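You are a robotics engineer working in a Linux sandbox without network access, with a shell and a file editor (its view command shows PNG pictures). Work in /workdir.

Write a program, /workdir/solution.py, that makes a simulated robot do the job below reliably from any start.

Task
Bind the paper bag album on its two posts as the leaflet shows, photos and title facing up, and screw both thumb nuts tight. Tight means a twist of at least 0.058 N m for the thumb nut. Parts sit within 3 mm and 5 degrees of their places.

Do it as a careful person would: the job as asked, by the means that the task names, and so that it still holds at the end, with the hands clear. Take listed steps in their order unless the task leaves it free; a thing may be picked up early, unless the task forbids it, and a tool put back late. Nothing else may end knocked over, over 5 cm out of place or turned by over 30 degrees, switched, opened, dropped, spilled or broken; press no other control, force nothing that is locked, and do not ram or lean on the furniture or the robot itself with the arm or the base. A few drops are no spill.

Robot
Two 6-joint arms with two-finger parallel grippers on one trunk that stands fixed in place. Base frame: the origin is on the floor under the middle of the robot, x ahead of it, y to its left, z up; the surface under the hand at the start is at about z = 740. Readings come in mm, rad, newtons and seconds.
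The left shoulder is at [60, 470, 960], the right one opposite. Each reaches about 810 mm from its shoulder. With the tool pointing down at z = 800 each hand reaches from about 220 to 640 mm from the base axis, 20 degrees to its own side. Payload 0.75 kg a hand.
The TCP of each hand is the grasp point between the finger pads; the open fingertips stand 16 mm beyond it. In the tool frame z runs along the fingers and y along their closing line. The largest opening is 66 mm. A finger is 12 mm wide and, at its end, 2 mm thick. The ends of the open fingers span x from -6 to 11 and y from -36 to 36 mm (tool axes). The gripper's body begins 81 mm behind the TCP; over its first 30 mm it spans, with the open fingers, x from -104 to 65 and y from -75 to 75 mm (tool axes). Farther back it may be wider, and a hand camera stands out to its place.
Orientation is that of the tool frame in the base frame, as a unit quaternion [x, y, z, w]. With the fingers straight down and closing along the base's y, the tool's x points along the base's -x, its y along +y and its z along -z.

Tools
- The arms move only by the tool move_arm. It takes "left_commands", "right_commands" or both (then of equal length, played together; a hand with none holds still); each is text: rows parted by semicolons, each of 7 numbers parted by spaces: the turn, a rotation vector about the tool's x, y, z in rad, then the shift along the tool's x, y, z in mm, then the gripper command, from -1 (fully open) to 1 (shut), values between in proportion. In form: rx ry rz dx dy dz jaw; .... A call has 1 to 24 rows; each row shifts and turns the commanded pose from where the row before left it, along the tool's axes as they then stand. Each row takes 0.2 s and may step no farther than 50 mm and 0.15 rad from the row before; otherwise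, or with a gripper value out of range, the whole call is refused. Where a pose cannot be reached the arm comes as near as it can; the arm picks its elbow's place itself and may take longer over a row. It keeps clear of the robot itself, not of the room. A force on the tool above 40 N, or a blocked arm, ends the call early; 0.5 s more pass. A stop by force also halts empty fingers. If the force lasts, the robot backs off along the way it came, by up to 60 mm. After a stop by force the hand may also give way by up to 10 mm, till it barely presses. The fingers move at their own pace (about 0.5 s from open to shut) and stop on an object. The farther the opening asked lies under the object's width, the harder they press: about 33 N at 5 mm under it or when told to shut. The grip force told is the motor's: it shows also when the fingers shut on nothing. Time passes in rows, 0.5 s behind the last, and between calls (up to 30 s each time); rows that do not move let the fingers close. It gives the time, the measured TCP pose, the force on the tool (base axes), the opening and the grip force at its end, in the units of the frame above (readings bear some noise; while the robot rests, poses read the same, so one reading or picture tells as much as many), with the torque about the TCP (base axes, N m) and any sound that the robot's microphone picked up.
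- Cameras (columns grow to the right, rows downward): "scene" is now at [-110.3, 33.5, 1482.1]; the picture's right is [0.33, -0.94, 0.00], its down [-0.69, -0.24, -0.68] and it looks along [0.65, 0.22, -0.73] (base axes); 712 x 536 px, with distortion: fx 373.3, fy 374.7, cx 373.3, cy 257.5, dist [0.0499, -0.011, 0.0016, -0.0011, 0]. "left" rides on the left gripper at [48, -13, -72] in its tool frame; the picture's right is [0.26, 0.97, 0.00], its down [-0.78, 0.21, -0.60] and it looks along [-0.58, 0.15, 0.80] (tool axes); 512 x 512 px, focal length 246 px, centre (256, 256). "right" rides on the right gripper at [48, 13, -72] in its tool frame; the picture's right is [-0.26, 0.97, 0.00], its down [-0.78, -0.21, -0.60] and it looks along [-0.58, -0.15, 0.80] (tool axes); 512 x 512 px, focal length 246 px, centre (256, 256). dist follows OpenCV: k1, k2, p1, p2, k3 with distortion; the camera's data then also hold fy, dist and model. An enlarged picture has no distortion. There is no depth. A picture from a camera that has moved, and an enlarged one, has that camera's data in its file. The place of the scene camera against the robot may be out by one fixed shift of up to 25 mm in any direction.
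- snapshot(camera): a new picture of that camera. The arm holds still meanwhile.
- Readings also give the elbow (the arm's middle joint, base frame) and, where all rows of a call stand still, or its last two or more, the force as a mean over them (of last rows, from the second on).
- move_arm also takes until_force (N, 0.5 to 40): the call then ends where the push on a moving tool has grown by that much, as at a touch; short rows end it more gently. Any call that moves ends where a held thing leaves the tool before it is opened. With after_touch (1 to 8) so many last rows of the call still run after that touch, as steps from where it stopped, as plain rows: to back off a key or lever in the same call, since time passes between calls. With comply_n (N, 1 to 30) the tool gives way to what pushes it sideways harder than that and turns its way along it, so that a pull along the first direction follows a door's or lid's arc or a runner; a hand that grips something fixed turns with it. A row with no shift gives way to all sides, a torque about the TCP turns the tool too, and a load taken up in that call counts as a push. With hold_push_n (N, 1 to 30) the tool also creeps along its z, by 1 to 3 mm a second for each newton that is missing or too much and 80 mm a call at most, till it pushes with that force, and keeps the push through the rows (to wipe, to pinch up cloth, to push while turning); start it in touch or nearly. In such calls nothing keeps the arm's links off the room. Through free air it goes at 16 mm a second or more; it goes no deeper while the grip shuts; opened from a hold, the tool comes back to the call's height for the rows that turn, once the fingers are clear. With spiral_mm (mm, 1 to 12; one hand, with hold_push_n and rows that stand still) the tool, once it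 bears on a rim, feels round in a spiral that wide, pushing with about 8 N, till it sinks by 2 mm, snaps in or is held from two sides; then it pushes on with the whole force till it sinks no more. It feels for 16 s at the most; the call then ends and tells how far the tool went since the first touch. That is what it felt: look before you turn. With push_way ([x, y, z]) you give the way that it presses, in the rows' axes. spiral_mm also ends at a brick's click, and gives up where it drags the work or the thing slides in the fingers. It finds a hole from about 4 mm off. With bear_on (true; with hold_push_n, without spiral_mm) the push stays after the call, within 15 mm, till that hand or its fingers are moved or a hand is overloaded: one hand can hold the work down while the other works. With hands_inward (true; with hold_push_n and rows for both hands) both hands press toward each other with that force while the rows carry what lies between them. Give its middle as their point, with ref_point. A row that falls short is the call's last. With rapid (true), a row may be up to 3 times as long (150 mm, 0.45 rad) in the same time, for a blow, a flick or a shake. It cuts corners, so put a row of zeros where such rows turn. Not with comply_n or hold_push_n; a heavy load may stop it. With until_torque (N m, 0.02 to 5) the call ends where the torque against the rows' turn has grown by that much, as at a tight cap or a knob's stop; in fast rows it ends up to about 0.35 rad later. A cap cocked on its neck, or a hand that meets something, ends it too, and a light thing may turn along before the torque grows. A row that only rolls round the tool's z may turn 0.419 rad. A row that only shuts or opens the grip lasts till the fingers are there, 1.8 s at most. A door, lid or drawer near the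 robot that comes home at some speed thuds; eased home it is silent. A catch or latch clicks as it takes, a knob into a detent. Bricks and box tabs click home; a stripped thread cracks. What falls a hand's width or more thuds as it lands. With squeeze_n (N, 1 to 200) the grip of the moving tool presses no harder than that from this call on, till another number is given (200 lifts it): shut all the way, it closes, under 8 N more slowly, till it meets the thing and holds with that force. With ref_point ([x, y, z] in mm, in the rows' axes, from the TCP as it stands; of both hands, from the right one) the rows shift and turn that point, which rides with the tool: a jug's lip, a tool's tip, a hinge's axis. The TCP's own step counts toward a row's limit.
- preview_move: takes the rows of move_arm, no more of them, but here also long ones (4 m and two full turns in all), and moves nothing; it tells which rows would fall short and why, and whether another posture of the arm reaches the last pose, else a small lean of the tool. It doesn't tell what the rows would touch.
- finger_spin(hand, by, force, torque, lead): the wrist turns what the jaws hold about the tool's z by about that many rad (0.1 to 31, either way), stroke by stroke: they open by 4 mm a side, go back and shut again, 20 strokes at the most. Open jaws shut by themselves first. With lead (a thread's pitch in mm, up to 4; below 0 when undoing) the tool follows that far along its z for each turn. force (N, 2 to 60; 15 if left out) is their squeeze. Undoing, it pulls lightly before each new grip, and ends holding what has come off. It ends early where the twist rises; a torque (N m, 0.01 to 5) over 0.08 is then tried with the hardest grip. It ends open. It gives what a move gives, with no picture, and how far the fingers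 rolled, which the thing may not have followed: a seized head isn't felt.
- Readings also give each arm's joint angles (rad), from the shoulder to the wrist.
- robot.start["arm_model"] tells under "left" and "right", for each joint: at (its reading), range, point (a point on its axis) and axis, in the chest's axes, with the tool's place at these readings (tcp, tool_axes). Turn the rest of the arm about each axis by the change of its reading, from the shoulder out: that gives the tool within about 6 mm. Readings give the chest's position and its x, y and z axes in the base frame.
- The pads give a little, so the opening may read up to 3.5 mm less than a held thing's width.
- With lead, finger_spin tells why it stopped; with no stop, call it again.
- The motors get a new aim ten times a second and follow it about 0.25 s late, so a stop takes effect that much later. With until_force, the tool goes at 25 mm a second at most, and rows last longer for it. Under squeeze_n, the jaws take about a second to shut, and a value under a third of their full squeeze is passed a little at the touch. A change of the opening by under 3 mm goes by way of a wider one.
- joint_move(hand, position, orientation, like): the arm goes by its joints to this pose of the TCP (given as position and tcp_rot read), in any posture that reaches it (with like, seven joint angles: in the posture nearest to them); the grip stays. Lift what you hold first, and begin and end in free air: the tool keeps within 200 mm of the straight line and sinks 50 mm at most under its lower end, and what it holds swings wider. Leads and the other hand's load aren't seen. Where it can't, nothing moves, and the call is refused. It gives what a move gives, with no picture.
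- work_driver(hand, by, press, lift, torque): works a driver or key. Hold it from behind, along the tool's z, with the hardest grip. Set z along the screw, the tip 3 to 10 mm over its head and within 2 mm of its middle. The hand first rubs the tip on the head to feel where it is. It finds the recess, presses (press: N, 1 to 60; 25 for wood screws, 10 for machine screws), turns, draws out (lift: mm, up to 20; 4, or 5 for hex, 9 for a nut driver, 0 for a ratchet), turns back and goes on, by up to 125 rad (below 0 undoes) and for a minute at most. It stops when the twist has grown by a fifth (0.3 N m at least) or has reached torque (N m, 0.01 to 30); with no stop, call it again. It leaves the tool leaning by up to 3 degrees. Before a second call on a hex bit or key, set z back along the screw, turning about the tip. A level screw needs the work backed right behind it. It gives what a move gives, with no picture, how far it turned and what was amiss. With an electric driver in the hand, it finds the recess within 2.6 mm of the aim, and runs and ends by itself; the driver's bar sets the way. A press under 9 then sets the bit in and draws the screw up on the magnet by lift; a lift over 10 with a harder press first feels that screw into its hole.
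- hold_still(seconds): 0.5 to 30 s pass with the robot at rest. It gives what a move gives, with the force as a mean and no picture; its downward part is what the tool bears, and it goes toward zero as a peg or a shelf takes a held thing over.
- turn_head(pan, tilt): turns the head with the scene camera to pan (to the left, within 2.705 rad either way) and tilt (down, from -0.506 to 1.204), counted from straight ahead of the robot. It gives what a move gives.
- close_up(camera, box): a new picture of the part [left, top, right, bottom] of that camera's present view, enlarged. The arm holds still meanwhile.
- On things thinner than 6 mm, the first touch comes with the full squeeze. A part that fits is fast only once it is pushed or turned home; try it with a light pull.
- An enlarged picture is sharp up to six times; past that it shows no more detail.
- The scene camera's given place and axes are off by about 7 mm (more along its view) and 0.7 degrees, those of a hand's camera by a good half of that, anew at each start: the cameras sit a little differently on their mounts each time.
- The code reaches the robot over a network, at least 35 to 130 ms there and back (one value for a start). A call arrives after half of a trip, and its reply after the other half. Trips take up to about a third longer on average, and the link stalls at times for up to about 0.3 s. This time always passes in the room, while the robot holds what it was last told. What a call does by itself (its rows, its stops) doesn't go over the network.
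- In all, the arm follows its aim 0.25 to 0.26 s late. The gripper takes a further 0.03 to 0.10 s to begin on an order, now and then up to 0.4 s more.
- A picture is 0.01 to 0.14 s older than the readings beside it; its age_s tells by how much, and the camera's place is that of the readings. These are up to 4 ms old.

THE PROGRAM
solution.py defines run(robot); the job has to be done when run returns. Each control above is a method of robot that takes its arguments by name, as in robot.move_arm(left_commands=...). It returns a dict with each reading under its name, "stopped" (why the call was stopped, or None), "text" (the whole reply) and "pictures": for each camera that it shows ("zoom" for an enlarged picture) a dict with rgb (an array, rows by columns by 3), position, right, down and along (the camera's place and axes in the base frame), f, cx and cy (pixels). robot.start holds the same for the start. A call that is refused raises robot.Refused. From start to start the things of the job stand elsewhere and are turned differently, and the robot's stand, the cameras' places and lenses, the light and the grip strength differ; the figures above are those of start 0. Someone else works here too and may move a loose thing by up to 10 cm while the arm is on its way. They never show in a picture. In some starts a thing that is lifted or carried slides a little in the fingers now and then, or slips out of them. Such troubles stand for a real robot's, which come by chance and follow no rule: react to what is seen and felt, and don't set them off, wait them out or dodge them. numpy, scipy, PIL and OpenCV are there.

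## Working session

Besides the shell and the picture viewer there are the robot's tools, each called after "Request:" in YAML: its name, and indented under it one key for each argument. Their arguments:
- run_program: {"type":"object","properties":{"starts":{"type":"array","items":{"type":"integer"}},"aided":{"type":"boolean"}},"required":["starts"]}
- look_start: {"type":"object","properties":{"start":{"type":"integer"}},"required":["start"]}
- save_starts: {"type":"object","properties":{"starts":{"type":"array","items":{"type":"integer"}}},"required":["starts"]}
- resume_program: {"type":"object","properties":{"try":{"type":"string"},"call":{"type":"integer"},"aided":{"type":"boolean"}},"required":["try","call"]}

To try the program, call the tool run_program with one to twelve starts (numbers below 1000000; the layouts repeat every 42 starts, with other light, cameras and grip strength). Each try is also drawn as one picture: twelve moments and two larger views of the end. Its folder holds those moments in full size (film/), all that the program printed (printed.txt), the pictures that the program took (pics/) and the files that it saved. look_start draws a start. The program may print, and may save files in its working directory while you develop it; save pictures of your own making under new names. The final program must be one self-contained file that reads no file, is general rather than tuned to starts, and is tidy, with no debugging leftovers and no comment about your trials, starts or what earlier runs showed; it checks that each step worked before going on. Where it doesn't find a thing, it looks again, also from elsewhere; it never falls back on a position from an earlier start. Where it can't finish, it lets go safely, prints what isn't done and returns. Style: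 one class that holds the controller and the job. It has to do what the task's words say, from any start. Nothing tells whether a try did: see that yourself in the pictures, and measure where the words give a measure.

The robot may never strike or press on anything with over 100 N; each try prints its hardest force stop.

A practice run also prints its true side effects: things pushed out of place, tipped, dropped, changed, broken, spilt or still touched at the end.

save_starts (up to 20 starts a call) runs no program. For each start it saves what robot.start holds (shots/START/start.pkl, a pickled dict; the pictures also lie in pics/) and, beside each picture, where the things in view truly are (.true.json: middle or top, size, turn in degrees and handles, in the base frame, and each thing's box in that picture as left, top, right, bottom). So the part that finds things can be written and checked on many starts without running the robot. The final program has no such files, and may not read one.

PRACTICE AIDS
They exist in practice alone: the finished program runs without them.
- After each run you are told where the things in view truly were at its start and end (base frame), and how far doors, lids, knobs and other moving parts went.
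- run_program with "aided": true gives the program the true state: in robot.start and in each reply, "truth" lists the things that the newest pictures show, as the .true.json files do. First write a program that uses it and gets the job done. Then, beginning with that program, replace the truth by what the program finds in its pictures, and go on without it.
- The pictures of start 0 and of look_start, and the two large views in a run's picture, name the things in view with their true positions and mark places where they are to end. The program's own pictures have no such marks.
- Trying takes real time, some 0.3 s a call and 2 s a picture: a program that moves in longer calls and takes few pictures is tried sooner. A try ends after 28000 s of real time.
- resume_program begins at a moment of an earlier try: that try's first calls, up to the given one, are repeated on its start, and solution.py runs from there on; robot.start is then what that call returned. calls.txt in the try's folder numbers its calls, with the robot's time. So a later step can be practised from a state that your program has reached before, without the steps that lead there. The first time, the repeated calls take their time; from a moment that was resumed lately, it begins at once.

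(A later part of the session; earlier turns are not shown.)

```bash
cd /workdir; wc -l src/*; ls dev; ls -d */ | head -30; cat src/00_head* src/05_init* src/10_arm*
```

```text
   112 src/00_head.py
    31 src/05_init.py
   204 src/10_arm.py
   225 src/20_see.py
   240 src/30_plan.py
   207 src/40_match.py
   240 src/45_survey.py
   118 src/50_grip.py
    70 src/60_hold.py
   115 src/70_sheets.py
   135 src/75_loose.py
   143 src/80_nuts.py
    72 src/90_job.py
  1912 total
__pycache__
build.py
cam0.py
ck.py
core.py
d24.py
devbot.py
dry.py
dry2.py
ed.py
exp_stack.py
feas.py
full.py
jl.py
kin.py
lib0.py
loc.py
mock.py
mont.py
ov.py
show.py
sv.py
dev/
pics/
runs/
shots/
src/
start0/
"""Binds a paper bag album on its two posts with a two-armed robot.

All places are in mm in the board's frame: x and y from the middle of the
cutting board, z as in the robot's base frame.
"""
from types import SimpleNamespace

import cv2
import numpy as np
from scipy.spatial.transform import Rotation

X, Y, Z = np.eye(3)
DOWN = np.diag([-1.0, 1.0, -1.0])

# The arms.
UPPER_ARM, FOREARM, HAND = np.array([59.55, 0.0, 300.0]), 300.0, 199.7
JOINT_LOW = np.array([-3.0, -1.7, 0.42, -2.98, 0.25, -2.98])
JOINT_HIGH = np.array([3.0, 1.21, 2.9, 2.98, 2.12, 2.98])
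OPENING = 66.0

# What is estimated for each arm: joint offsets, sag under weight, the camera's seat,
# the board's place and turn, and small joint offsets that hold only nearby.
OFFSET, SAG, SEAT, SEAT_TURN = slice(0, 6), slice(6, 10), slice(10, 13), slice(13, 16)
ORIGIN, YAW, NEARBY = slice(16, 19), 19, slice(20, 26)
SPREAD = np.r_[0.016, 0.008, 0.01, 0.04, 0.025, 0.045, [0.002] * 4, [4.0] * 3, [0.006] * 3,
               15.0, 15.0, 1.0, 0.01, [0.0009] * 6]

# The board and the grid printed on it, whose lines stray a little from their pitch.
TABLE, MAT, BOARD = 740.0, 758.0, np.array([165.0, 345.0])
PITCH, GRID = 25.4, np.array([0.0, 12.7])
STRAY = np.zeros((2, 41))
STRAY[0, 14:27] = [-.18, .03, .03, .08, -.13, .13, .15, .14, -.02, .19, -.18, -.18, -.36]
STRAY[1, 7:33] = [-.07, .12, -.33, -.22, -.02, .2, -.13, .02, .24, .46, -.14, .01, .21,
                  -.16, -.34, .06, -.31, -.09, -.21, .11, -.03, .17, -.07, .16, .01, .21]
#CONST

Trouble = RuntimeError


def turn(vector):
    """Rotation matrices from rotation vectors."""
    return Rotation.from_rotvec(np.array(vector, float)).as_matrix()


def turn_of(matrix):
    """Rotation vectors from rotation matrices."""
    return Rotation.from_matrix(np.array(matrix)).as_rotvec()


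def about(axis, angle):
    """Rotation matrices about a unit axis, for an angle or an array of angles."""
    k = np.cross(np.eye(3), axis)
    angle = np.asarray(angle, float)[..., None, None]
    return np.eye(3) + np.sin(angle) * k + (1 - np.cos(angle)) * (k @ k)


def norm(vector):
    return np.linalg.norm(vector, axis=-1)


def unit(vector):
    return vector / norm(vector)[..., None]


def apply(matrix, vector):
    return np.einsum('...ij,...j->...i', matrix, vector)


def lattice(*axes):
    """All combinations of the given values, one to a row."""
    return np.stack(np.meshgrid(*axes, indexing='ij'), -1).reshape(-1, len(axes)).astype(float)


def project(view, points):
    local = (np.asarray(points, float) - view.p) @ view.R
    return local[..., :2] / np.maximum(local[..., 2:], 1e-3) * view.f + view.c


def rays(view, pixels):
    flat = (np.asarray(pixels, float) - view.c) / view.f
    return np.concatenate([flat, np.ones_like(flat[..., :1])], -1) @ view.R.T


def at_height(view, pixels, z):
    """Where the rays through these pixels meet a level plane."""
    way = rays(view, pixels)
    return view.p + way * ((z - view.p[2]) / np.minimum(way[..., 2:], -1e-6))


def in_view(view, points, margin=0):
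    pixels = project(view, points)
    size = np.array(view.rgb.shape[1::-1])
    ahead = (np.asarray(points) - view.p) @ view.R[:, 2] > 5
    return ahead & (pixels > margin).all(-1) & (pixels < size - 1 - margin).all(-1)


def flatten(view, image, corner, across, down, size, how=cv2.INTER_LINEAR):
    """The picture as it lies on a plane: pixel (i, j) shows corner + i * across + j * down."""
    lens = np.array([[view.f, 0, view.c[0]], [0, view.f, view.c[1]], [0, 0, 1]])
    matrix = lens @ view.R.T @ np.stack([across, down, np.asarray(corner) - view.p], 1)
    return cv2.warpPerspective(image, matrix, tuple(int(n) for n in size), flags=how | cv2.WARP_INVERSE_MAP)


def changed(thing, **values):
    return SimpleNamespace(**{**vars(thing), **values})


def shrunk(view, factor):
    """The same view with a coarser picture."""
    rgb = cv2.resize(view.rgb, None, fx=1 / factor, fy=1 / factor, interpolation=cv2.INTER_AREA)
    return changed(view, rgb=rgb, f=view.f / factor, c=(view.c + 0.5) / factor - 0.5, edges=None)
#FUNC
# What is fixed on the board: the rack's slots, the nest's outline and the two rails.
SLOTS, RACK, NEST = (-118.0, -60.0, -2.0, 56.0, 117.0), -235.0, ((-26, 106), (-72, 72))
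ALBUM, RAILS, RAIL_ENDS = ((-18, 98), (-64, 64)), (8.0, 102.0), (141, 330)
BRACKETS = {'left brackets': (40, 74), 'right brackets': (-74, -40)}
#FUNC
def standing(slot):
    """A box round the sheet in a slot of the rack."""
    return block((SLOTS[slot] - 5, SLOTS[slot] + 5), (RACK - 57, RACK + 57), 886 if slot == 4 else 880)
class Part:
    def __init__(self, robot):
        self.robot, self.now = robot, robot.start
        self.left, self.right = self.arms = self.new_arm('left'), self.new_arm('right')
        self.things, self.loose, self.top, self.caution = {}, {}, 807.0, 1.0
        self.head, self.slots, self.drawn, self.numbers = None, None, None, iter(range(10 ** 6))
        self.chance, self.misses = np.random.default_rng(0), 0
        self.posts = np.array([[5.0, 52.0, TIPS], [75.0, 52.0, TIPS]])

    def furnish(self, origin):
        """Enters what stands at a fixed place on and round the board."""
        self.things.update(table=block((-900, 900), (-1200, 1200), TABLE), board=box([0, 0, MAT - 20], [*BOARD, 20]),
                           stand=block((-900, 178 - origin[0]), (-1200, 1200), 835), nest=block(*NEST, 803),
                           stack=block(*ALBUM, self.top), **{name: block((-27, 107), y, 811) for name, y in BRACKETS.items()})
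        heights = (TABLE, 752, 768, 790, 815, 845, 885, 940, 1010)
        for i, (foot, top) in enumerate(zip(heights, heights[1:])):
            self.things['leaflet%d' % i] = block((209 + 0.56 * (foot - TABLE), 600), (-420, 420), top)
        for i, (post, x) in enumerate(zip(self.posts, RAILS)):
            self.things['post%d' % i] = box(post - 25 * Z, [3, 3, 25])
            self.things['rail%d' % i] = block((x - 4, x + 4), RAIL_ENDS, 768)
        for i, x in enumerate(SLOTS):
            self.things['slot%d' % i] = block((x - 11, x + 11), (RACK - 63, RACK + 63), 777)
            self.things['sheet%d' % i] = standing(i)
class Part:
    # ------------------------------------------------------------------ the arms

    def new_arm(self, name):
        start = self.robot.start
        arm = SimpleNamespace(
            name=name, side=-1.0 if name == 'left' else 1.0,
            shoulder=np.array(start['arm_model'][name]['point'][1]) + np.round(start['chest position']),
            state=np.zeros(26), doubt=np.diag(SPREAD ** 2), aim=None,
            trim=np.zeros((2, 6)), jaw=-1.0, held=None, gripped=0.0, best_score=0.0)
        arm.state[SAG] = 0.003
        arm.fixed_at = self.joints(arm)
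        _, _, tcp, axes = self.chain(arm, arm.fixed_at)
        view = self.view_of(start['pictures'][name])
        arm.camera = changed(view, p=(view.p - tcp) @ axes, R=axes.T @ view.R, mat_tint=np.zeros(2))
        return arm

    def call(self, control, **arguments):
        reply = getattr(self.robot, control)(**arguments)
        if 'left_position' in reply:
            self.now = reply
        return reply

    @staticmethod
    def chain(arm, q):
        """Elbow, wrist, TCP and tool axes of the ideal arm, in the base frame."""
        q = np.asarray(q)
        waist = about(Z, arm.side * q[..., 0])
        elbow = arm.shoulder + waist @ about(Y, q[..., 1]) @ UPPER_ARM
        fore = waist @ about(Y, q[..., 1] + q[..., 2])
        wrist = elbow + FOREARM * fore[..., 2]
        axes = fore @ about(Z, arm.side * q[..., 3]) @ about(Y, q[..., 4]) @ about(Z, arm.side * q[..., 5])
        return elbow, wrist, wrist + HAND * axes[..., 2], axes

    @staticmethod
    def unchain(arm, tcp, axes):
        """Joint angles of the ideal arm for poses in the base frame; out of reach it is stretched."""
        wrist = tcp - HAND * axes[..., 2] - arm.shoulder
        upper, crook = norm(UPPER_ARM), np.arctan2(UPPER_ARM[0], UPPER_ARM[2])
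        heading = np.arctan2(wrist[..., 1], wrist[..., 0])
        bend = np.arccos(np.clip((norm(wrist) ** 2 - upper ** 2 - FOREARM ** 2) / (2 * upper * FOREARM), -1, 1))
        lean = (np.arctan2(norm(wrist[..., :2]), wrist[..., 2])
                - np.arctan2(FOREARM * np.sin(bend), upper + FOREARM * np.cos(bend)))
        rest = about(Y, -lean - bend) @ about(Z, -heading) @ axes
        return np.stack([arm.side * heading, lean - crook, bend + crook,
                         arm.side * np.arctan2(rest[..., 1, 2], rest[..., 0, 2]),
                         np.arccos(np.clip(rest[..., 2, 2], -1, 1)),
                         arm.side * np.arctan2(rest[..., 2, 1], -rest[..., 2, 0])], -1)

    @staticmethod
    def weights(arm, q):
        """How hard gravity turns the shoulder, the elbow and the first two wrist joints; about 1 at most."""
        fore = q[..., 1] + q[..., 2]
        pitch = np.sin(fore) * np.cos(q[..., 4]) * np.cos(q[..., 3]) + np.cos(fore) * np.sin(q[..., 4])
        hand = np.sin(fore) * np.cos(q[..., 4]) + np.cos(fore) * np.sin(q[..., 4]) * np.cos(q[..., 3])
        elbow = 0.8 * np.sin(fore) + 0.2 * hand
        return np.stack([0.6 * np.sin(q[..., 1] + 0.2) + 0.4 * elbow, elbow,
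                         -np.sin(fore) * np.sin(q[..., 4]) * np.sin(q[..., 3]), pitch], -1)

    def joints(self, arm):
        """The joint readings, refined by the finer reading of the TCP's place."""
        q = np.array(self.now[arm.name + '_joint angles'])[[0, 1, 3, 4, 5, 6]]
        tcp = self.chain(arm, q + np.vstack([np.zeros(6), 1e-5 * np.eye(6)]))[2]
        slope = (tcp[1:] - tcp[0]).T / 1e-5
        miss = self.now[arm.name + '_position'] - tcp[0]
        return q + slope.T @ np.linalg.solve(slope @ slope.T + 300.0 ** 2 * np.eye(3), miss)

    def bending(self, arm, q, state):
        """What the true joint angles have beyond those that are read."""
        extra = state[..., OFFSET] + state[..., NEARBY] + 0 * q
        extra[..., 1:5] += state[..., SAG] * self.weights(arm, q)
        return extra

    def links(self, arm, q, state=None):
        """The true elbow, wrist, TCP and tool axes at these readings, in the board's frame."""
        state = arm.state if state is None else state
        *points, axes = self.chain(arm, q + self.bending(arm, q, state))
        back = about(Z, -state[..., YAW])
        return [apply(back, point - state[..., ORIGIN]) for point in points] + [back @ axes]

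    def pose(self, arm, q=None):
        return self.links(arm, self.joints(arm) if q is None else q)[2:]

    def solve(self, arm, tcp, axes):
        """The readings at which the tool truly has these poses."""
        forth = about(Z, arm.state[YAW])
        q = self.unchain(arm, apply(forth, np.asarray(tcp, float)) + arm.state[ORIGIN], forth @ axes)
        return q - self.bending(arm, q - arm.state[OFFSET], arm.state)

    def lag(self, arm, q, way):
        """How far each joint comes to rest from its command, by the way it last moved; 0 for one at ease."""
        weight = np.r_[0.0, self.weights(arm, q), 0.0]
        sag = np.array([0, 28, 9, 8, 5, 0]) * weight + [0, 6, 0, 0, 0, 0]
        band = np.array([3.1, 7, 7, 2, 4.3, 3.3]) + np.array([0, 18, 2, 2, 0, 0]) * abs(weight)
        return (sag - way * band) / 1000 + arm.trim.mean(0) + way * (arm.trim[0] - arm.trim[1]) / 2

    def take_up(self, arm):
        """Commands the pose where the arm stands, so that its command is known again."""
        q = self.joints(arm)
        arm.aim = q - self.lag(arm, q, 0)
        _, _, tcp, axes = self.chain(arm, arm.aim)
        try:
            self.call('joint_move', hand=arm.name, position=tcp.tolist(),
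                      orientation=Rotation.from_matrix(axes).as_quat().tolist(), like=np.insert(arm.aim, 2, 0).tolist())
        except self.robot.Refused:
            arm.aim = q

    def send(self, arm, aims, jaws=None, **options):
        """Plays joint commands as rows of the tool; tells whether all of them were played."""
        jaws = [arm.jaw] * len(aims) if jaws is None else jaws
        rows, last = [], arm.aim
        for aim, jaw in zip(aims, jaws):
            _, _, ends, axes = self.chain(arm, np.array([last, aim]))
            count = int(max(norm(ends[1] - ends[0]) / 47, norm(turn_of(axes[0].T @ axes[1])) / 0.14)) + 1
            steps = np.linspace(last, aim, count + 1)
            _, _, tcp, axes = self.chain(arm, steps)
            for i in range(count):
                row = [*turn_of(axes[i].T @ axes[i + 1]), *((tcp[i + 1] - tcp[i]) @ axes[i]), jaw]
                rows.append((' '.join('%.6f' % value for value in row), steps[i + 1], jaw))
            last = aim
        for first in range(0, len(rows), 24):
            some = rows[first:first + 24]
            reply = self.call('move_arm', **{arm.name + '_commands': ';'.join(row[0] for row in some)}, **options)
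            _, arm.aim, arm.jaw = some[-1]
            short = reply['stopped'] or 'out of reach' in reply['text']
            if short:
                self.take_up(arm)
            if arm.held is not None and self.width(arm) < 0.4 * arm.gripped:
                arm.held = None
                raise Trouble('a part slipped out of the %s hand' % arm.name)
            if short:
                return False
        return True

    def follow(self, arm, path, pace=1.0, jaw=None, learn=True, **options):
        """Moves along finely spaced joint readings, leading each joint by its lag."""
        path = np.vstack([self.joints(arm), path])
        _, _, tcp, axes = self.chain(arm, path)
        cost = np.max([norm(np.diff(tcp, axis=0)) / 35, abs(np.diff(path, axis=0)).max(1) / 0.14,
                       norm(turn_of(axes[:-1].transpose(0, 2, 1) @ axes[1:])) / 0.11], 0)
        cost = np.r_[0, np.cumsum(cost + 1e-9)] / pace
        count = int(cost[-1]) + 1
        shares = np.r_[0.4, np.ones(count - 1), 0.4] if count > 1 else np.ones(1)
        marks = np.cumsum(shares) / shares.sum() * cost[-1]
        points = np.stack([np.interp(marks, cost, joint) for joint in path.T], 1)
        aims, last, way = [], path[0], np.zeros(6)
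        for point in points:
            moves = abs(point - last) > 4e-4
            way, last = np.where(moves, np.sign(point - last), way), np.where(moves, point, last)
            aims.append(point - self.lag(arm, point, way))
        done = self.send(arm, aims, None if jaw is None else [jaw] * len(aims), **options)
        if done and learn:
            miss = np.clip(self.joints(arm) - points[-1], -0.015, 0.015) * abs(way)
            arm.trim[(way < 0).astype(int), np.arange(6)] += np.array([0.2, 0.3, 0.15, 0.1, 0.1, 0.1]) * miss
            arm.trim = np.clip(arm.trim, -0.02, 0.02)
        return done

    def line(self, arm, start, end, count=24):
        """Joint readings along the straight way between two poses."""
        share = np.linspace(0, 1, count + 1)[1:, None]
        axes = start[1] @ turn(share * turn_of(start[1].T @ end[1]))
        return self.solve(arm, start[0] + share * (np.asarray(end[0]) - start[0]), axes)

    def glide(self, arm, tcp, axes=None, **options):
        start = self.pose(arm)
        return self.follow(arm, self.line(arm, start, (tcp, start[1] if axes is None else axes)), **options)

    def slopes(self, arm, point):
        """The joints, a point that rides with the tool, the tool's axes, and how both follow each joint."""
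        q = self.joints(arm)
        places, frames = self.pose(arm, q + np.vstack([np.zeros(6), 1e-5 * np.eye(6)]))
        places = places + frames @ point
        return q, places[0], frames[0], np.hstack([places[1:] - places[0], turn_of(frames[1:] @ frames[0].T)]).T / 1e-5

    def settle(self, arm, goal, axes, point, within=0.7, above=(-1.0, 1.0), slant=(0.025, 0.025, 0.012), tries=6):
        """Brings a point that rides with the tool to where the shoulder alone would lower it onto a goal.

        It ends between the given heights above the goal; what is left of the error sideways is given back.
        """
        for attempt in range(tries + 1):
            q, place, now, slope = self.slopes(arm, point)
            fall, height = slope[:3, 1] / slope[2, 1], place[2] - goal[2]
            aside, skew = goal + height * fall - place, turn_of(axes @ now.T)
            square, level = (abs(skew) < slant).all(), above[0] < height < above[1]
            if norm(aside) < within and square and level or attempt == tries:
                return norm(aside)
            if square:
                step = np.r_[np.linalg.solve(slope[:3, :3], aside), np.zeros(3)]
            else:
                step = np.linalg.solve(slope, np.r_[aside, skew])
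            landing = height + slope[2] @ step - slope[2, 1] * step[1]
            step[1] = 0 if above[0] < landing < above[1] else (np.mean(above) - landing) / slope[2, 1]
            step[[0, 2]] *= norm(slope[:2, [0, 2]].T) * abs(step[[0, 2]]) > 0.55 * within
            self.follow(arm, [q + step])

    def sink(self, arm, point, depth, rows=3, **options):
        """Lowers the tool by the shoulder alone, which leaves the other joints where they stick."""
        q, _, _, slope = self.slopes(arm, point)
        step = -depth / slope[2, 1] * np.eye(6)[1]
        return self.send(arm, np.linspace(q, q + step, rows + 1)[1:] - self.lag(arm, q, np.sign(step)), **options)

    def set_jaws(self, arm, width, rows=3, **options):
        self.send(arm, [arm.aim] * rows, [1 - 2 * width / OPENING] * rows, **options)
        return self.now[arm.name + '_grip_width']
```

```bash
cd /workdir; cat src/20_see*; cat src/40_match*
```

```text
class Part:
    # ------------------------------------------------- finding a camera's place

    @staticmethod
    def view_of(picture, arm=None):
        left, _, right = np.linalg.svd(np.array([picture['right'], picture['down'], picture['along']], float).T)
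        return SimpleNamespace(p=np.array(picture['position'], float), R=left @ right, f=picture['f'],
                               c=np.array([picture['cx'], picture['cy']]) - 0.5, rgb=picture['rgb'], arm=arm,
                               edges=None)

    def camera_pose(self, arm, q=None, state=None):
        state = arm.state if state is None else state
        _, _, tcp, axes = self.links(arm, self.joints(arm) if q is None else q, state)
        return tcp + apply(axes, arm.camera.p + state[..., SEAT]), axes @ turn(state[..., SEAT_TURN]) @ arm.camera.R

    def eye(self, arm):
        """The hand's camera as it stands."""
        p, R = self.camera_pose(arm)
        return changed(arm.camera, p=p, R=R)

    def look(self, arm):
        """A picture of the hand's camera, with the arm's model corrected by the grid in it."""
        view = self.view_of(self.call('snapshot', camera=arm.name)['pictures'][arm.name], arm.name)
        view.p, view.R = self.camera_pose(arm)
        view.fixed = self.fix_arm(arm, view)
        view.p, view.R = self.camera_pose(arm)
        view.mat_tint = arm.camera.mat_tint
        return view

    def zoom(self, arm, points, margin):
        """An enlarged picture of these points, with so many mm round them."""
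        whole = self.eye(arm)
        p, R = whole.p, whole.R
        pixels = project(whole, points).reshape(-1, 2)
        half = np.ptp(pixels, axis=0).max() / 2 + margin * whole.f / ((np.asarray(points) - p) @ R[:, 2]).min()
        half = np.clip(half, 43, 255)
        middle = np.clip((pixels.min(0) + pixels.max(0)) / 2, half, 512 - half)
        box = np.round(np.r_[middle - half, middle + half]).astype(int).tolist()
        view = self.view_of(self.call('close_up', camera=arm.name, box=box)['pictures']['zoom'], arm.name)
        return changed(view, p=p, R=R, mat_tint=arm.camera.mat_tint)

    def update(self, arm, slope, miss, weight):
        """One step of the Kalman filter over the arm's model."""
        gain = arm.doubt @ slope.T @ np.linalg.solve(np.eye(len(miss)) + weight @ slope @ arm.doubt @ slope.T, weight)
        arm.state = arm.state + gain @ miss
        arm.doubt = arm.doubt - gain @ slope @ arm.doubt
        arm.doubt = (arm.doubt + arm.doubt.T) / 2

    def fix_arm(self, arm, view):
        """Corrects the arm's model by where the grid shows its camera to be."""
        q = self.joints(arm)
        keep = np.ones(26)
        keep[NEARBY] = np.exp(-norm(q - arm.fixed_at) / 0.6 - 0.02)
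        arm.state, arm.fixed_at = arm.state * keep, q
        arm.doubt = arm.doubt * np.outer(keep, keep) + np.diag((1 - keep ** 2) * SPREAD ** 2)
        found = None
        for _ in range(3):
            nudges = np.vstack([np.zeros(26), np.diag(SPREAD) * 1e-3])
            places, frames = self.camera_pose(arm, q, arm.state + nudges)
            slope = np.hstack([places[1:] - places[0], turn_of(frames[1:] @ frames[0].T)]).T / (SPREAD * 1e-3)
            doubt = slope @ arm.doubt @ slope.T
            if found is None:
                spread = np.sqrt(np.diag(doubt))
                found = self.locate(changed(view, p=places[0], R=frames[0]), min(3 * spread[3:].max() + 0.005, 0.14),
                                    min(3 * spread[2] + 1, 25))
                if found is None:
                    return False
                if spread[:2].max() > 3.5 and not self.count_squares(found) and spread[:2].max() > 5:
                    return False
                floor = np.diag([0.15 ** 2] * 3 + [0.0006 ** 2] * 3)
                noise = np.linalg.inv(found.weight + 1e-6 * np.eye(6)) * 2 + floor
                state, before = arm.state, arm.doubt
            miss = np.r_[found.p - places[0], turn_of(found.R @ frames[0].T)] + slope @ (arm.state - state)
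            self.surprise = miss @ np.linalg.solve(slope @ before @ slope.T + noise, miss)
            arm.state, arm.doubt = state, before
            if self.surprise > 60:
                return False
            self.update(arm, slope, miss, np.linalg.inv(noise))
        if found.score > arm.best_score:
            arm.camera.mat_tint, arm.best_score = found.mat_tint, found.score
        return True

    def slide_camera(self, view, shifts):
        """Of these level shifts of a camera, the one by which the board and what is fixed on it fit its
        picture best, and whether it does so clearly."""
        edges = [rectangle(*np.outer(BOARD, [-1, 1]), MAT, 12), rectangle(*NEST, 803, 6), rectangle(*ALBUM, 807, 6)]
        edges += [rectangle((x - 4, x + 4), RAIL_ENDS, 768, 12) for x in RAILS]
        for x in SLOTS:
            edges.append(rectangle((x - 11, x + 11), (RACK - 63, RACK + 63), 777, 8))
            edges += [stroke([side, RACK + 55, 880], end, 8) for side in (x - 3, x + 3)
                      for end in ([side, RACK - 55, 880], [side, RACK + 55, 785])]
        edges = np.vstack(edges)
        fits = np.concatenate([self.support(view, edges[:, 0] - some[:, None], edges[:, 1]).mean(1)
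                               for some in np.array_split(shifts, len(shifts) // 500 + 1)])
        best = fits.argmax()
        second = fits[norm(shifts - shifts[best]) > 20].max()
        return shifts[best], fits[best] - second > 0.2 * (fits[best] - np.median(fits))

    def count_squares(self, view):
        """Shifts a located camera by whole squares of the grid to its true place; tells whether that is clear."""
        shift, clear = self.slide_camera(shrunk(view, 2), lattice(range(-3, 4), range(-3, 4), [0]) * PITCH)
        view.p = view.p + shift * clear
        return clear

    @staticmethod
    def mat_layers(view):
        """The picture's log brightness, and where it shows the bare mat."""
        soft = cv2.GaussianBlur(view.rgb.astype(np.float32), (0, 0), 2.0)
        logs = np.log(soft + 8)
        tint = logs[..., [0, 2]] - logs[..., 1:2]
        spots = lattice(np.arange(-160, 161, 5), np.arange(-170, 341, 5), [MAT])
        spots = spots[in_view(view, spots) & (abs(spots[:, :2] - [40, 0]) > [75, 80]).any(1)]
        u, v = np.round(project(view, spots)).astype(int).T
        likely = (soft[v, u, 1] > 45) & (tint[v, u, 0] < 0.3) & (tint[v, u, 1] > -0.55)
        if likely.sum() < 12:
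            return None
        tints = tint[v[likely], u[likely]]
        tints = tints[::max(1, len(tints) // 400)]
        alike = (abs(tints[:, None] - tints) < [0.02, 0.035]).all(-1)
        view.mat_tint = tints[alike[alike.sum(1).argmax()]].mean(0)
        grey = np.log(view.rgb.astype(np.float32).mean(-1) + 12)
        smooth, square = cv2.GaussianBlur(grey, (0, 0), 1.2), np.ones((7, 7), np.uint8)
        mat = (abs(tint - view.mat_tint) < [0.065, 0.1]).all(-1) & (soft[..., 1] > 30)
        mat &= cv2.dilate(smooth, square) - cv2.erode(smooth, square) < 0.25
        mat[:2] = mat[-2:] = mat[:, :2] = mat[:, -2:] = False
        return grey, cv2.erode(mat.astype(np.uint8), square[:3, :3])

    @staticmethod
    def grid_marks(view, layers, slack, band):
        """Pixels on the grid's lines, with the axis that each line fixes and its clearness."""
        step = 0.5
        spots = lattice(*[np.arange(-half - slack, half + slack + 1, 5) for half in BOARD], [MAT])
        spots = spots[in_view(view, spots) & (norm(spots - view.p) < 3.5 * (view.p[2] - MAT))]
        if len(spots) < 20:
            return None
        corner, size = spots.min(0), np.ptp(spots, axis=0)[:2] / step + 1
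        grain = np.median((spots - view.p) @ view.R[:, 2]) / view.f
        grey = layers[0] if grain > 0.4 else cv2.GaussianBlur(layers[0], (0, 0), 0.2 / grain)
        grey = flatten(view, grey, corner, step * X, step * Y, size)
        mat = flatten(view, layers[1], corner, step * X, step * Y, size, cv2.INTER_NEAREST)
        mat = cv2.erode(mat, np.ones((5, 5), np.uint8)).astype(np.float32)
        taps = np.arange(-7, 8) / 1.8
        ridge = (1 - taps ** 2) * np.exp(-taps ** 2 / 2)
        ridge -= ridge.mean()
        ridge /= abs(ridge).sum() / 2
        marks, rows = [], int(band / step)
        for axis, (image, mask) in enumerate([(grey, mat), (grey.T, mat.T)]):
            bands = len(image) // rows
            if bands < 1:
                return None
            lines = cv2.filter2D(image, -1, ridge[None].astype(np.float32)) * mask
            lines, mask = [layer[:bands * rows].reshape(bands, rows, -1) for layer in (lines, mask)]
            cover = np.maximum(mask.sum(1), 1)
            profile, middle = lines.sum(1) / cover, (mask * np.arange(rows)[:, None]).sum(1) / cover
            good = cv2.erode((cover > 0.6 * rows).astype(np.uint8), np.ones((1, 3), np.uint8)) > 0
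            if good.sum() < 50:
                return None
            noise = 1.48 * np.median(abs(profile[good])) + 5e-4
            peak = good & (profile >= cv2.dilate(profile, np.ones((1, 21), np.uint8))) & (profile > 1.8 * noise)
            peak[:, [0, -1]] = False
            i, j = np.nonzero(peak)
            left, top, right = profile[i, j - 1], profile[i, j], profile[i, j + 1]
            points = np.zeros((len(i), 3))
            points[:, axis] = j + 0.5 * (left - right) / np.minimum(left + right - 2 * top, -1e-9)
            points[:, 1 - axis] = i * rows + middle[i, j]
            marks.append(np.c_[project(view, corner + points * step), np.full(len(i), axis),
                               np.minimum(top / noise / 6, 1)])
        marks = np.vstack(marks)
        return (marks[:, :2], marks[:, 2].astype(int), marks[:, 3]) if len(marks) >= 15 else None

    @staticmethod
    def fit_grid(view, marks, scales, prior, spread):
        """Moves the camera till the marks lie on the grid's lines."""
        pixels, axis, clear = marks
        each, view = np.arange(len(axis)), changed(view)
        hold = np.diag(np.repeat(spread, 3) ** -2.0)
        for scale in scales:
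            points = at_height(view, pixels, MAT)
            way = points - view.p
            line = np.round((points[each, axis] - GRID[axis]) / PITCH)
            miss = points[each, axis] - GRID[axis] - line * PITCH - STRAY[axis, np.clip(line + 20, 0, 40).astype(int)]
            shift = np.eye(3)[axis]
            shift[:, 2] = -way[each, axis] / way[:, 2]
            slope = np.hstack([shift, np.cross(way, shift)])
            noise = np.hypot(0.12, 0.2 * norm(shift) * (way @ view.R[:, 2]) / view.f / clear)
            weighted = slope.T / (1 + (miss / np.maximum(scale, 2.5 * noise)) ** 2) ** 2 / noise ** 2
            view.weight = weighted @ slope
            drift = np.r_[view.p - prior.p, turn_of(view.R @ prior.R.T)]
            step = -np.linalg.solve(view.weight + hold, weighted @ miss + hold @ drift)
            view.p, view.R = view.p + step[:3], turn(step[3:]) @ view.R
        view.score = clear @ np.exp(-(miss / 0.7) ** 2)
        view.share = view.score / clear.sum()
        return view

    def locate(self, view, angle, height):
        """The camera's pose as the grid shows it, but for whole squares; None if the grid isn't seen."""
        layers = self.mat_layers(view)
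        marks = layers and self.grid_marks(view, layers, 30 if angle > 0.03 else 5, 12)
        if marks is None:
            return None
        pixels, axis, clear = marks
        some = np.sort(np.argsort(-clear, kind='stable')[:len(clear) * 3 // 4])[::max(1, len(clear) // 260)]
        turns = lattice(*[np.linspace(-angle, angle, 2 * int(angle / 0.023) + 3)] * 3)
        turns = turn(turns[norm(turns) <= 1.3 * angle])
        ways = np.einsum('rij,nj->rni', turns, rays(view, pixels[some]))
        spans = -ways[:, np.arange(len(some)), axis[some]] / np.minimum(ways[..., 2], -1e-3)
        above = view.p[2] - MAT
        heights = above + np.linspace(-height, height, 2 * int(height / above / 0.015) + 3)
        phase = (2 * np.pi / PITCH * heights).astype(np.float32)[:, None, None] * spans.astype(np.float32)
        votes = (np.eye(2)[axis[some]] * clear[some, None]).astype(np.float32)
        waves = np.cos(phase) @ votes + 1j * (np.sin(phase) @ votes)
        fits = []
        for rank in np.argsort(-abs(waves).sum(-1).ravel())[:4]:
            i, j = np.unravel_index(rank, waves.shape[:2])
            shift = (GRID - np.angle(waves[i, j]) * PITCH / 2 / np.pi - view.p[:2] + PITCH / 2) % PITCH - PITCH / 2
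            guess = changed(view, p=np.r_[view.p[:2] + shift, MAT + heights[i]], R=turns[j] @ view.R)
            fits.append(self.fit_grid(guess, marks, (3, 2, 2, 1.5, 1, 0.7), guess, (10, 0.1)))
        best = max(fits, key=lambda fit: fit.score)
        best.p[:2] -= np.round((best.p - view.p)[:2] / PITCH) * PITCH
        marks = self.grid_marks(best, layers, -2, 16)
        if marks is None:
            return None
        best = self.fit_grid(best, marks, (1, 0.7, 0.5, 0.4, 0.4), best, (10, 0.1))
        best.mat = layers[1]
        return best if best.score > 10 and best.share > 0.55 else None
HOLE, SPAN, POST, TIPS = 3.13, 70.0, 2.5, 850.0
# A nut's radius at some heights over its middle.
NUT_SHAPE = ((-6.5, 9.0), (4.3, 9.0), (5.8, 8.5), (7.3, 4.5), (7.5, 0.1))
#FUNC
def ring(middle, radius, axes=np.eye(3), count=24):
    """Points and tangents round a circle."""
    angle = np.arange(count) * 2 * np.pi / count
    out = np.stack([np.cos(angle), np.sin(angle), 0 * angle], 1) @ axes.T
    return np.stack([middle + radius * out, np.cross(axes[:, 2], out)], 1)


def stroke(start, end, count):
    """Points and tangents along a straight edge."""
    return np.stack([np.linspace(start, end, count), [unit(np.subtract(end, start))] * count], 1)


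def rectangle(x, y, z, spacing):
    """Points and tangents round a level rectangle."""
    ends = np.array([[x[i], y[j], z] for i, j in ((0, 0), (1, 0), (1, 1), (0, 1), (0, 0))], float)
    return np.vstack([stroke(a, b, int(norm(b - a) / spacing) + 3)[1:-1] for a, b in zip(ends, ends[1:])])


def holes(thing):
    """The middles of the two holes in the upper face of a sheet or a strip."""
    return thing.middle[..., None, :] + np.array([[-SPAN / 2, 0, 2], [SPAN / 2, 0, 2]]) @ np.swapaxes(thing.axes, -1, -2)
class Part:
    # ------------------------------------------------------ matching outlines

    @staticmethod
    def edges(view, blur=1.2):
        """For each pixel, how clearly an edge runs through it and which way it faces."""
        if view.edges is None:
            logs = np.log(cv2.GaussianBlur(view.rgb.astype(np.float32), (0, 0), blur) + 25)
            dx, dy = cv2.Sobel(logs, -1, 1, 0) / 8, cv2.Sobel(logs, -1, 0, 1) / 8
            xx, xy, yy = (dx * dx).sum(-1), (dx * dy).sum(-1), (dy * dy).sum(-1)
            size = np.sqrt(xx + yy) + 1e-6
            clear = size / (size + 3 * np.median(size) + 0.01) * size / cv2.dilate(size, np.ones((3, 3), np.uint8))
            view.edges = np.dstack([xx - yy, 2 * xy]) * (clear / size ** 2)[..., None]
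        return view.edges

    def match(self, view, outline, reach):
        """How well an outline fits the picture when shifted by up to so many pixels each way."""
        edges = np.pad(self.edges(view), ((2 * reach + 1,) * 2,) * 2 + ((0, 0),))
        pixels = project(view, outline[:, 0])
        along = project(view, outline[:, 0] + 0.1 * outline[:, 1]) - pixels
        facing = 2 * np.arctan2(along[:, 0], -along[:, 1])
        score, size = np.zeros((2 * reach + 1,) * 2, np.float32), np.array(view.rgb.shape[1::-1])
        for (u, v), angle in zip(np.round(np.clip(pixels, -reach - 1, size + reach)).astype(int) + reach + 1, facing):
            patch = edges[v:v + 2 * reach + 1, u:u + 2 * reach + 1]
            score += np.maximum(patch[..., 0] * np.cos(angle) + patch[..., 1] * np.sin(angle), 0)
        return cv2.GaussianBlur(score / len(outline), (0, 0), 0.8)

    def sightings(self, view, outline, middle, reach, count=6):
        """The pixels where an outline's middle may be, within so many mm, and how well each fits."""
        reach = int(reach * view.f / ((middle - view.p) @ view.R[:, 2])) + 2
        score = self.match(view, outline, reach)
        peak = score >= cv2.dilate(score, np.ones((5, 5), np.uint8))
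        peak[[0, -1]] = peak[:, [0, -1]] = False
        v, u = np.nonzero(peak)
        best = np.argsort(-score[v, u])[:count]
        v, u = v[best], u[best]
        top = score[v, u]
        fine = [0.5 * (low - high) / np.minimum(low + high - 2 * top, -1e-6)
                for low, high in ((score[v, u - 1], score[v, u + 1]), (score[v - 1, u], score[v + 1, u]))]
        return project(view, middle) + np.c_[u + fine[0], v + fine[1]] - reach, top

    @staticmethod
    def post_outline(view, tip, length):
        toward = unit((view.p - tip) * [1, 1, 0] + 1e-6)
        side = POST * np.cross(Z, toward)
        rim = ring(tip - Z, POST, count=20)
        slope = norm((view.p - tip)[:2]) / (view.p - tip)[2]
        count = int(np.clip(slope * min(length, 14) * 2, 1, 14))
        parts = [ring(tip, 1.45, count=10), rim[((rim[:, 0] - tip) @ toward < 0.3) | (slope < 0.25)]]
        return np.vstack(parts + [stroke(tip + out - 1.5 * Z, tip + out - min(length, 14) * Z, count)
                                  for out in (side, -side)])

    def see_posts(self, view, reach=3.0):
        """The tips of both posts as this picture shows them, and how well they fit."""
        found = []
        for tip in self.posts:
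            pixels, fit = self.sightings(view, self.post_outline(view, tip, TIPS - self.top), tip, reach)
            found.append((at_height(view, pixels, TIPS), fit))
        (first, fit_first), (second, fit_second) = found
        apart = second - first[:, None]
        fit = (fit_first[:, None] + fit_second) / 2 * np.exp(-((norm(apart) - SPAN) / 1.2) ** 2 - (apart[..., 1] / 4) ** 2)
        i, j = np.unravel_index(fit.argmax(), fit.shape)
        return np.array([first[i], second[j]]), fit[i, j]

    def see_holes(self, view, thing, pivot, spread, reach):
        """The pose of a sheet or strip by its two holes, and how well they fit.

        The spread tells how far it may be shifted along its own axes and turned about them at the pivot.
        """
        def moved(change):
            axes = thing.axes @ turn(change[..., 3:])
            middle = pivot + change[..., :3] @ thing.axes.T + axes @ ((thing.middle - pivot) @ thing.axes)
            return changed(thing, middle=middle, axes=axes)

        def slopes(change):
            pixels = project(view, holes(moved(change + np.vstack([np.zeros(6), np.diag(spread) * 1e-3])))).reshape(7, 4)
            return pixels[0], (pixels[1:] - pixels[0]).T / 1e-3

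        (first, fit_first), (second, fit_second) = [self.sightings(view, ring(hole, HOLE, thing.axes), hole, reach, 12)
                                                    for hole in holes(thing)]
        i, j = lattice(range(len(first)), range(len(second))).astype(int).T
        seen, noise = np.c_[first[i], second[j]], (0.2 * view.f / norm(thing.middle - view.p)) ** 2 * np.eye(4)
        pixels, slope = slopes(np.zeros(6))
        odd = (np.linalg.solve(slope @ slope.T + 4 * noise, (seen - pixels).T).T * (seen - pixels)).sum(1)
        fit, found = np.sqrt(fit_first[i] * fit_second[j]) * np.exp(-odd / 60), [(thing, 0.0)]
        for pair in np.argsort(-fit)[:8]:
            change = np.zeros(6)
            for _ in range(3):
                pixels, slope = slopes(change)
                miss = seen[pair] - pixels + slope @ (change / spread)
                change = spread * (slope.T @ np.linalg.solve(slope @ slope.T + noise, miss))
            found.append((moved(change), np.sqrt(fit[pair] * self.spine_fit(view, moved(change)))))
        return max(found, key=lambda each: each[1])

    def spine_fit(self, view, thing):
        """How clearly the straight edges that run beside the holes of a sheet or a strip are seen."""
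        def best(gaps):
            points = thing.middle + lattice(gaps, np.arange(-48, 49, 4), [2])[:, [1, 0, 2]] @ thing.axes.T
            points = points.reshape(len(gaps), -1, 3)
            seen = in_view(view, points, 3)
            return ((self.support(view, points, thing.axes[:, 0]) * seen).sum(1) / np.maximum(seen.sum(1), 8)).max()

        if thing.kind == 'sheet':
            return best(np.arange(7, 13.6, 0.4))
        return min(best(side * np.arange(6.8, 9.3, 0.3)) for side in (-1, 1))

    @staticmethod
    def outline_of(view, thing):
        """The edges that a strip or a nut shows to a camera."""
        if thing.kind == 'strip':
            a, b, c, d = thing.middle + (STRIP * [[-1, -1, 1], [1, -1, 1], [1, 1, 1], [-1, 1, 1]]) @ thing.axes.T
            return np.vstack([stroke(a, b, 22)[1:-1], stroke(b, c, 7)[1:-1], stroke(c, d, 22)[1:-1], stroke(d, a, 7)[1:-1]]
                             + [ring(hole, HOLE, thing.axes, 12) for hole in holes(thing)])
        skin = np.vstack([ring(thing.middle + z * thing.axes[:, 2], r, thing.axes, 40)[:, 0] for z, r in NUT_SHAPE])
        hull = skin[cv2.convexHull(project(view, skin).astype(np.float32), returnPoints=False)[:, 0]]
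        hull = np.vstack([hull, hull[:1]])
        length = np.r_[0, np.cumsum(norm(np.diff(project(view, hull), axis=0)))]
        marks = np.linspace(0, length[-1], 48, endpoint=False)
        points = np.stack([np.interp(marks, length, column) for column in hull.T], 1)
        along = np.diff(hull, axis=0)[np.searchsorted(length, marks, 'right') - 1]
        return np.stack([points, unit(along)], 1)

    def visible(self, view, points, without=()):
        """Which points the camera has a free view of."""
        lines = points[:, None] + np.arange(4, 160, 4)[:, None] * unit(view.p - points)[:, None]
        free = in_view(view, points, 3) & (distances(lines, self.obstacles(without)) > 0).all(1)
        if view.arm is not None:
            arm = self.left if view.arm == 'left' else self.right
            free &= self.unhidden(arm, project(self.eye(arm), points), self.width(arm)) > 2
        return free

    def support(self, view, points, tangents):
        """How clearly edges run through these points in these directions."""
        pixels = project(view, points)
        along = project(view, points + 0.1 * tangents) - pixels
        facing = 2 * np.arctan2(along[..., 0], -along[..., 1])
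        edges = cv2.remap(self.edges(view), pixels.reshape(-1, pixels.shape[-2], 2).astype(np.float32), None,
                          cv2.INTER_LINEAR).reshape(pixels.shape)
        return np.maximum(edges[..., 0] * np.cos(facing) + edges[..., 1] * np.sin(facing), 0)

    def see_loose(self, view, thing, reach, swing, without=()):
        """Shifts and turns a lying strip or nut till it fits the picture; gives the fit and the share in view."""
        grain = norm(thing.middle - view.p) / view.f
        for step in (max(reach / 14, grain), grain / 3):
            outline = self.outline_of(view, thing)
            seen = self.visible(view, outline[:, 0], without)
            if seen.sum() < 10:
                return thing, 0.0, 0.0
            shifts = np.linspace(-reach, reach, 2 * int(reach / step) + 3)
            swings = np.linspace(-swing, swing, 2 * int(swing * 40 / step) + 1) * (swing * 40 >= step)
            moves = lattice(shifts, shifts, swings)
            turned = about(Z, moves[:, 2]).transpose(0, 2, 1)
            points = (outline[seen, 0] - thing.middle) @ turned + (thing.middle + moves * [1, 1, 0])[:, None]
            fit = self.support(view, points, outline[seen, 1] @ turned).mean(1)
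            best = (fit * (1 - 0.03 * norm(moves[:, :2]) / reach)).argmax()
            thing = changed(thing, middle=thing.middle + moves[best] * [1, 1, 0], axes=turned[best].T @ thing.axes)
            reach, swing = 1.5 * step, min(swing, 1.5 * step / 40)
        return thing, fit[best], seen.mean()

    def fix_fingers(self, arm):
        """Corrects the camera's seat by where it sees the open fingertips."""
        tcp, axes = self.pose(arm)
        corners = np.array([[10.3, 10.75, 0], [6.8, 3.75, 16], [6.8, 0, 16], [-1.2, 0, 16], [-5.2, 0.25, 0]])
        corners = (corners + OPENING / 2 * Y) * np.array([[[1, -1, 1]], [[1, 1, 1]]])
        tips = corners[:, 2:4].mean(1)
        view = self.zoom(arm, tcp + tips @ axes.T, 16)
        view = changed(view, p=(view.p - tcp) @ axes, R=axes.T @ view.R)
        found = [self.sightings(view, np.vstack([stroke(a, b, 14), stroke(c, d, 10), stroke(d, e, 14)]), tip, 13, 1)
                 for (a, b, c, d, e), tip in zip(corners, tips)]
        if min(fit[0] for _, fit in found) < 0.4:
            return False
        seen, state, doubt = np.ravel([pixels for pixels, _ in found]), arm.state, arm.doubt
        for _ in range(3):
            pixels = np.array([project(changed(view, p=arm.camera.p + near[SEAT], R=turn(near[SEAT_TURN]) @ arm.camera.R),
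                                       tips).ravel() for near in arm.state + np.vstack([np.zeros(26), 1e-5 * np.eye(26)])])
            slope = (pixels[1:] - pixels[0]).T / 1e-5
            miss = seen - pixels[0] + slope @ (arm.state - state)
            arm.state, arm.doubt = state, doubt
            if miss @ np.linalg.solve(slope @ doubt @ slope.T + 2 * np.eye(4), miss) > 25:
                return False
            self.update(arm, slope, miss, np.eye(4) / 0.5)
        return True
```

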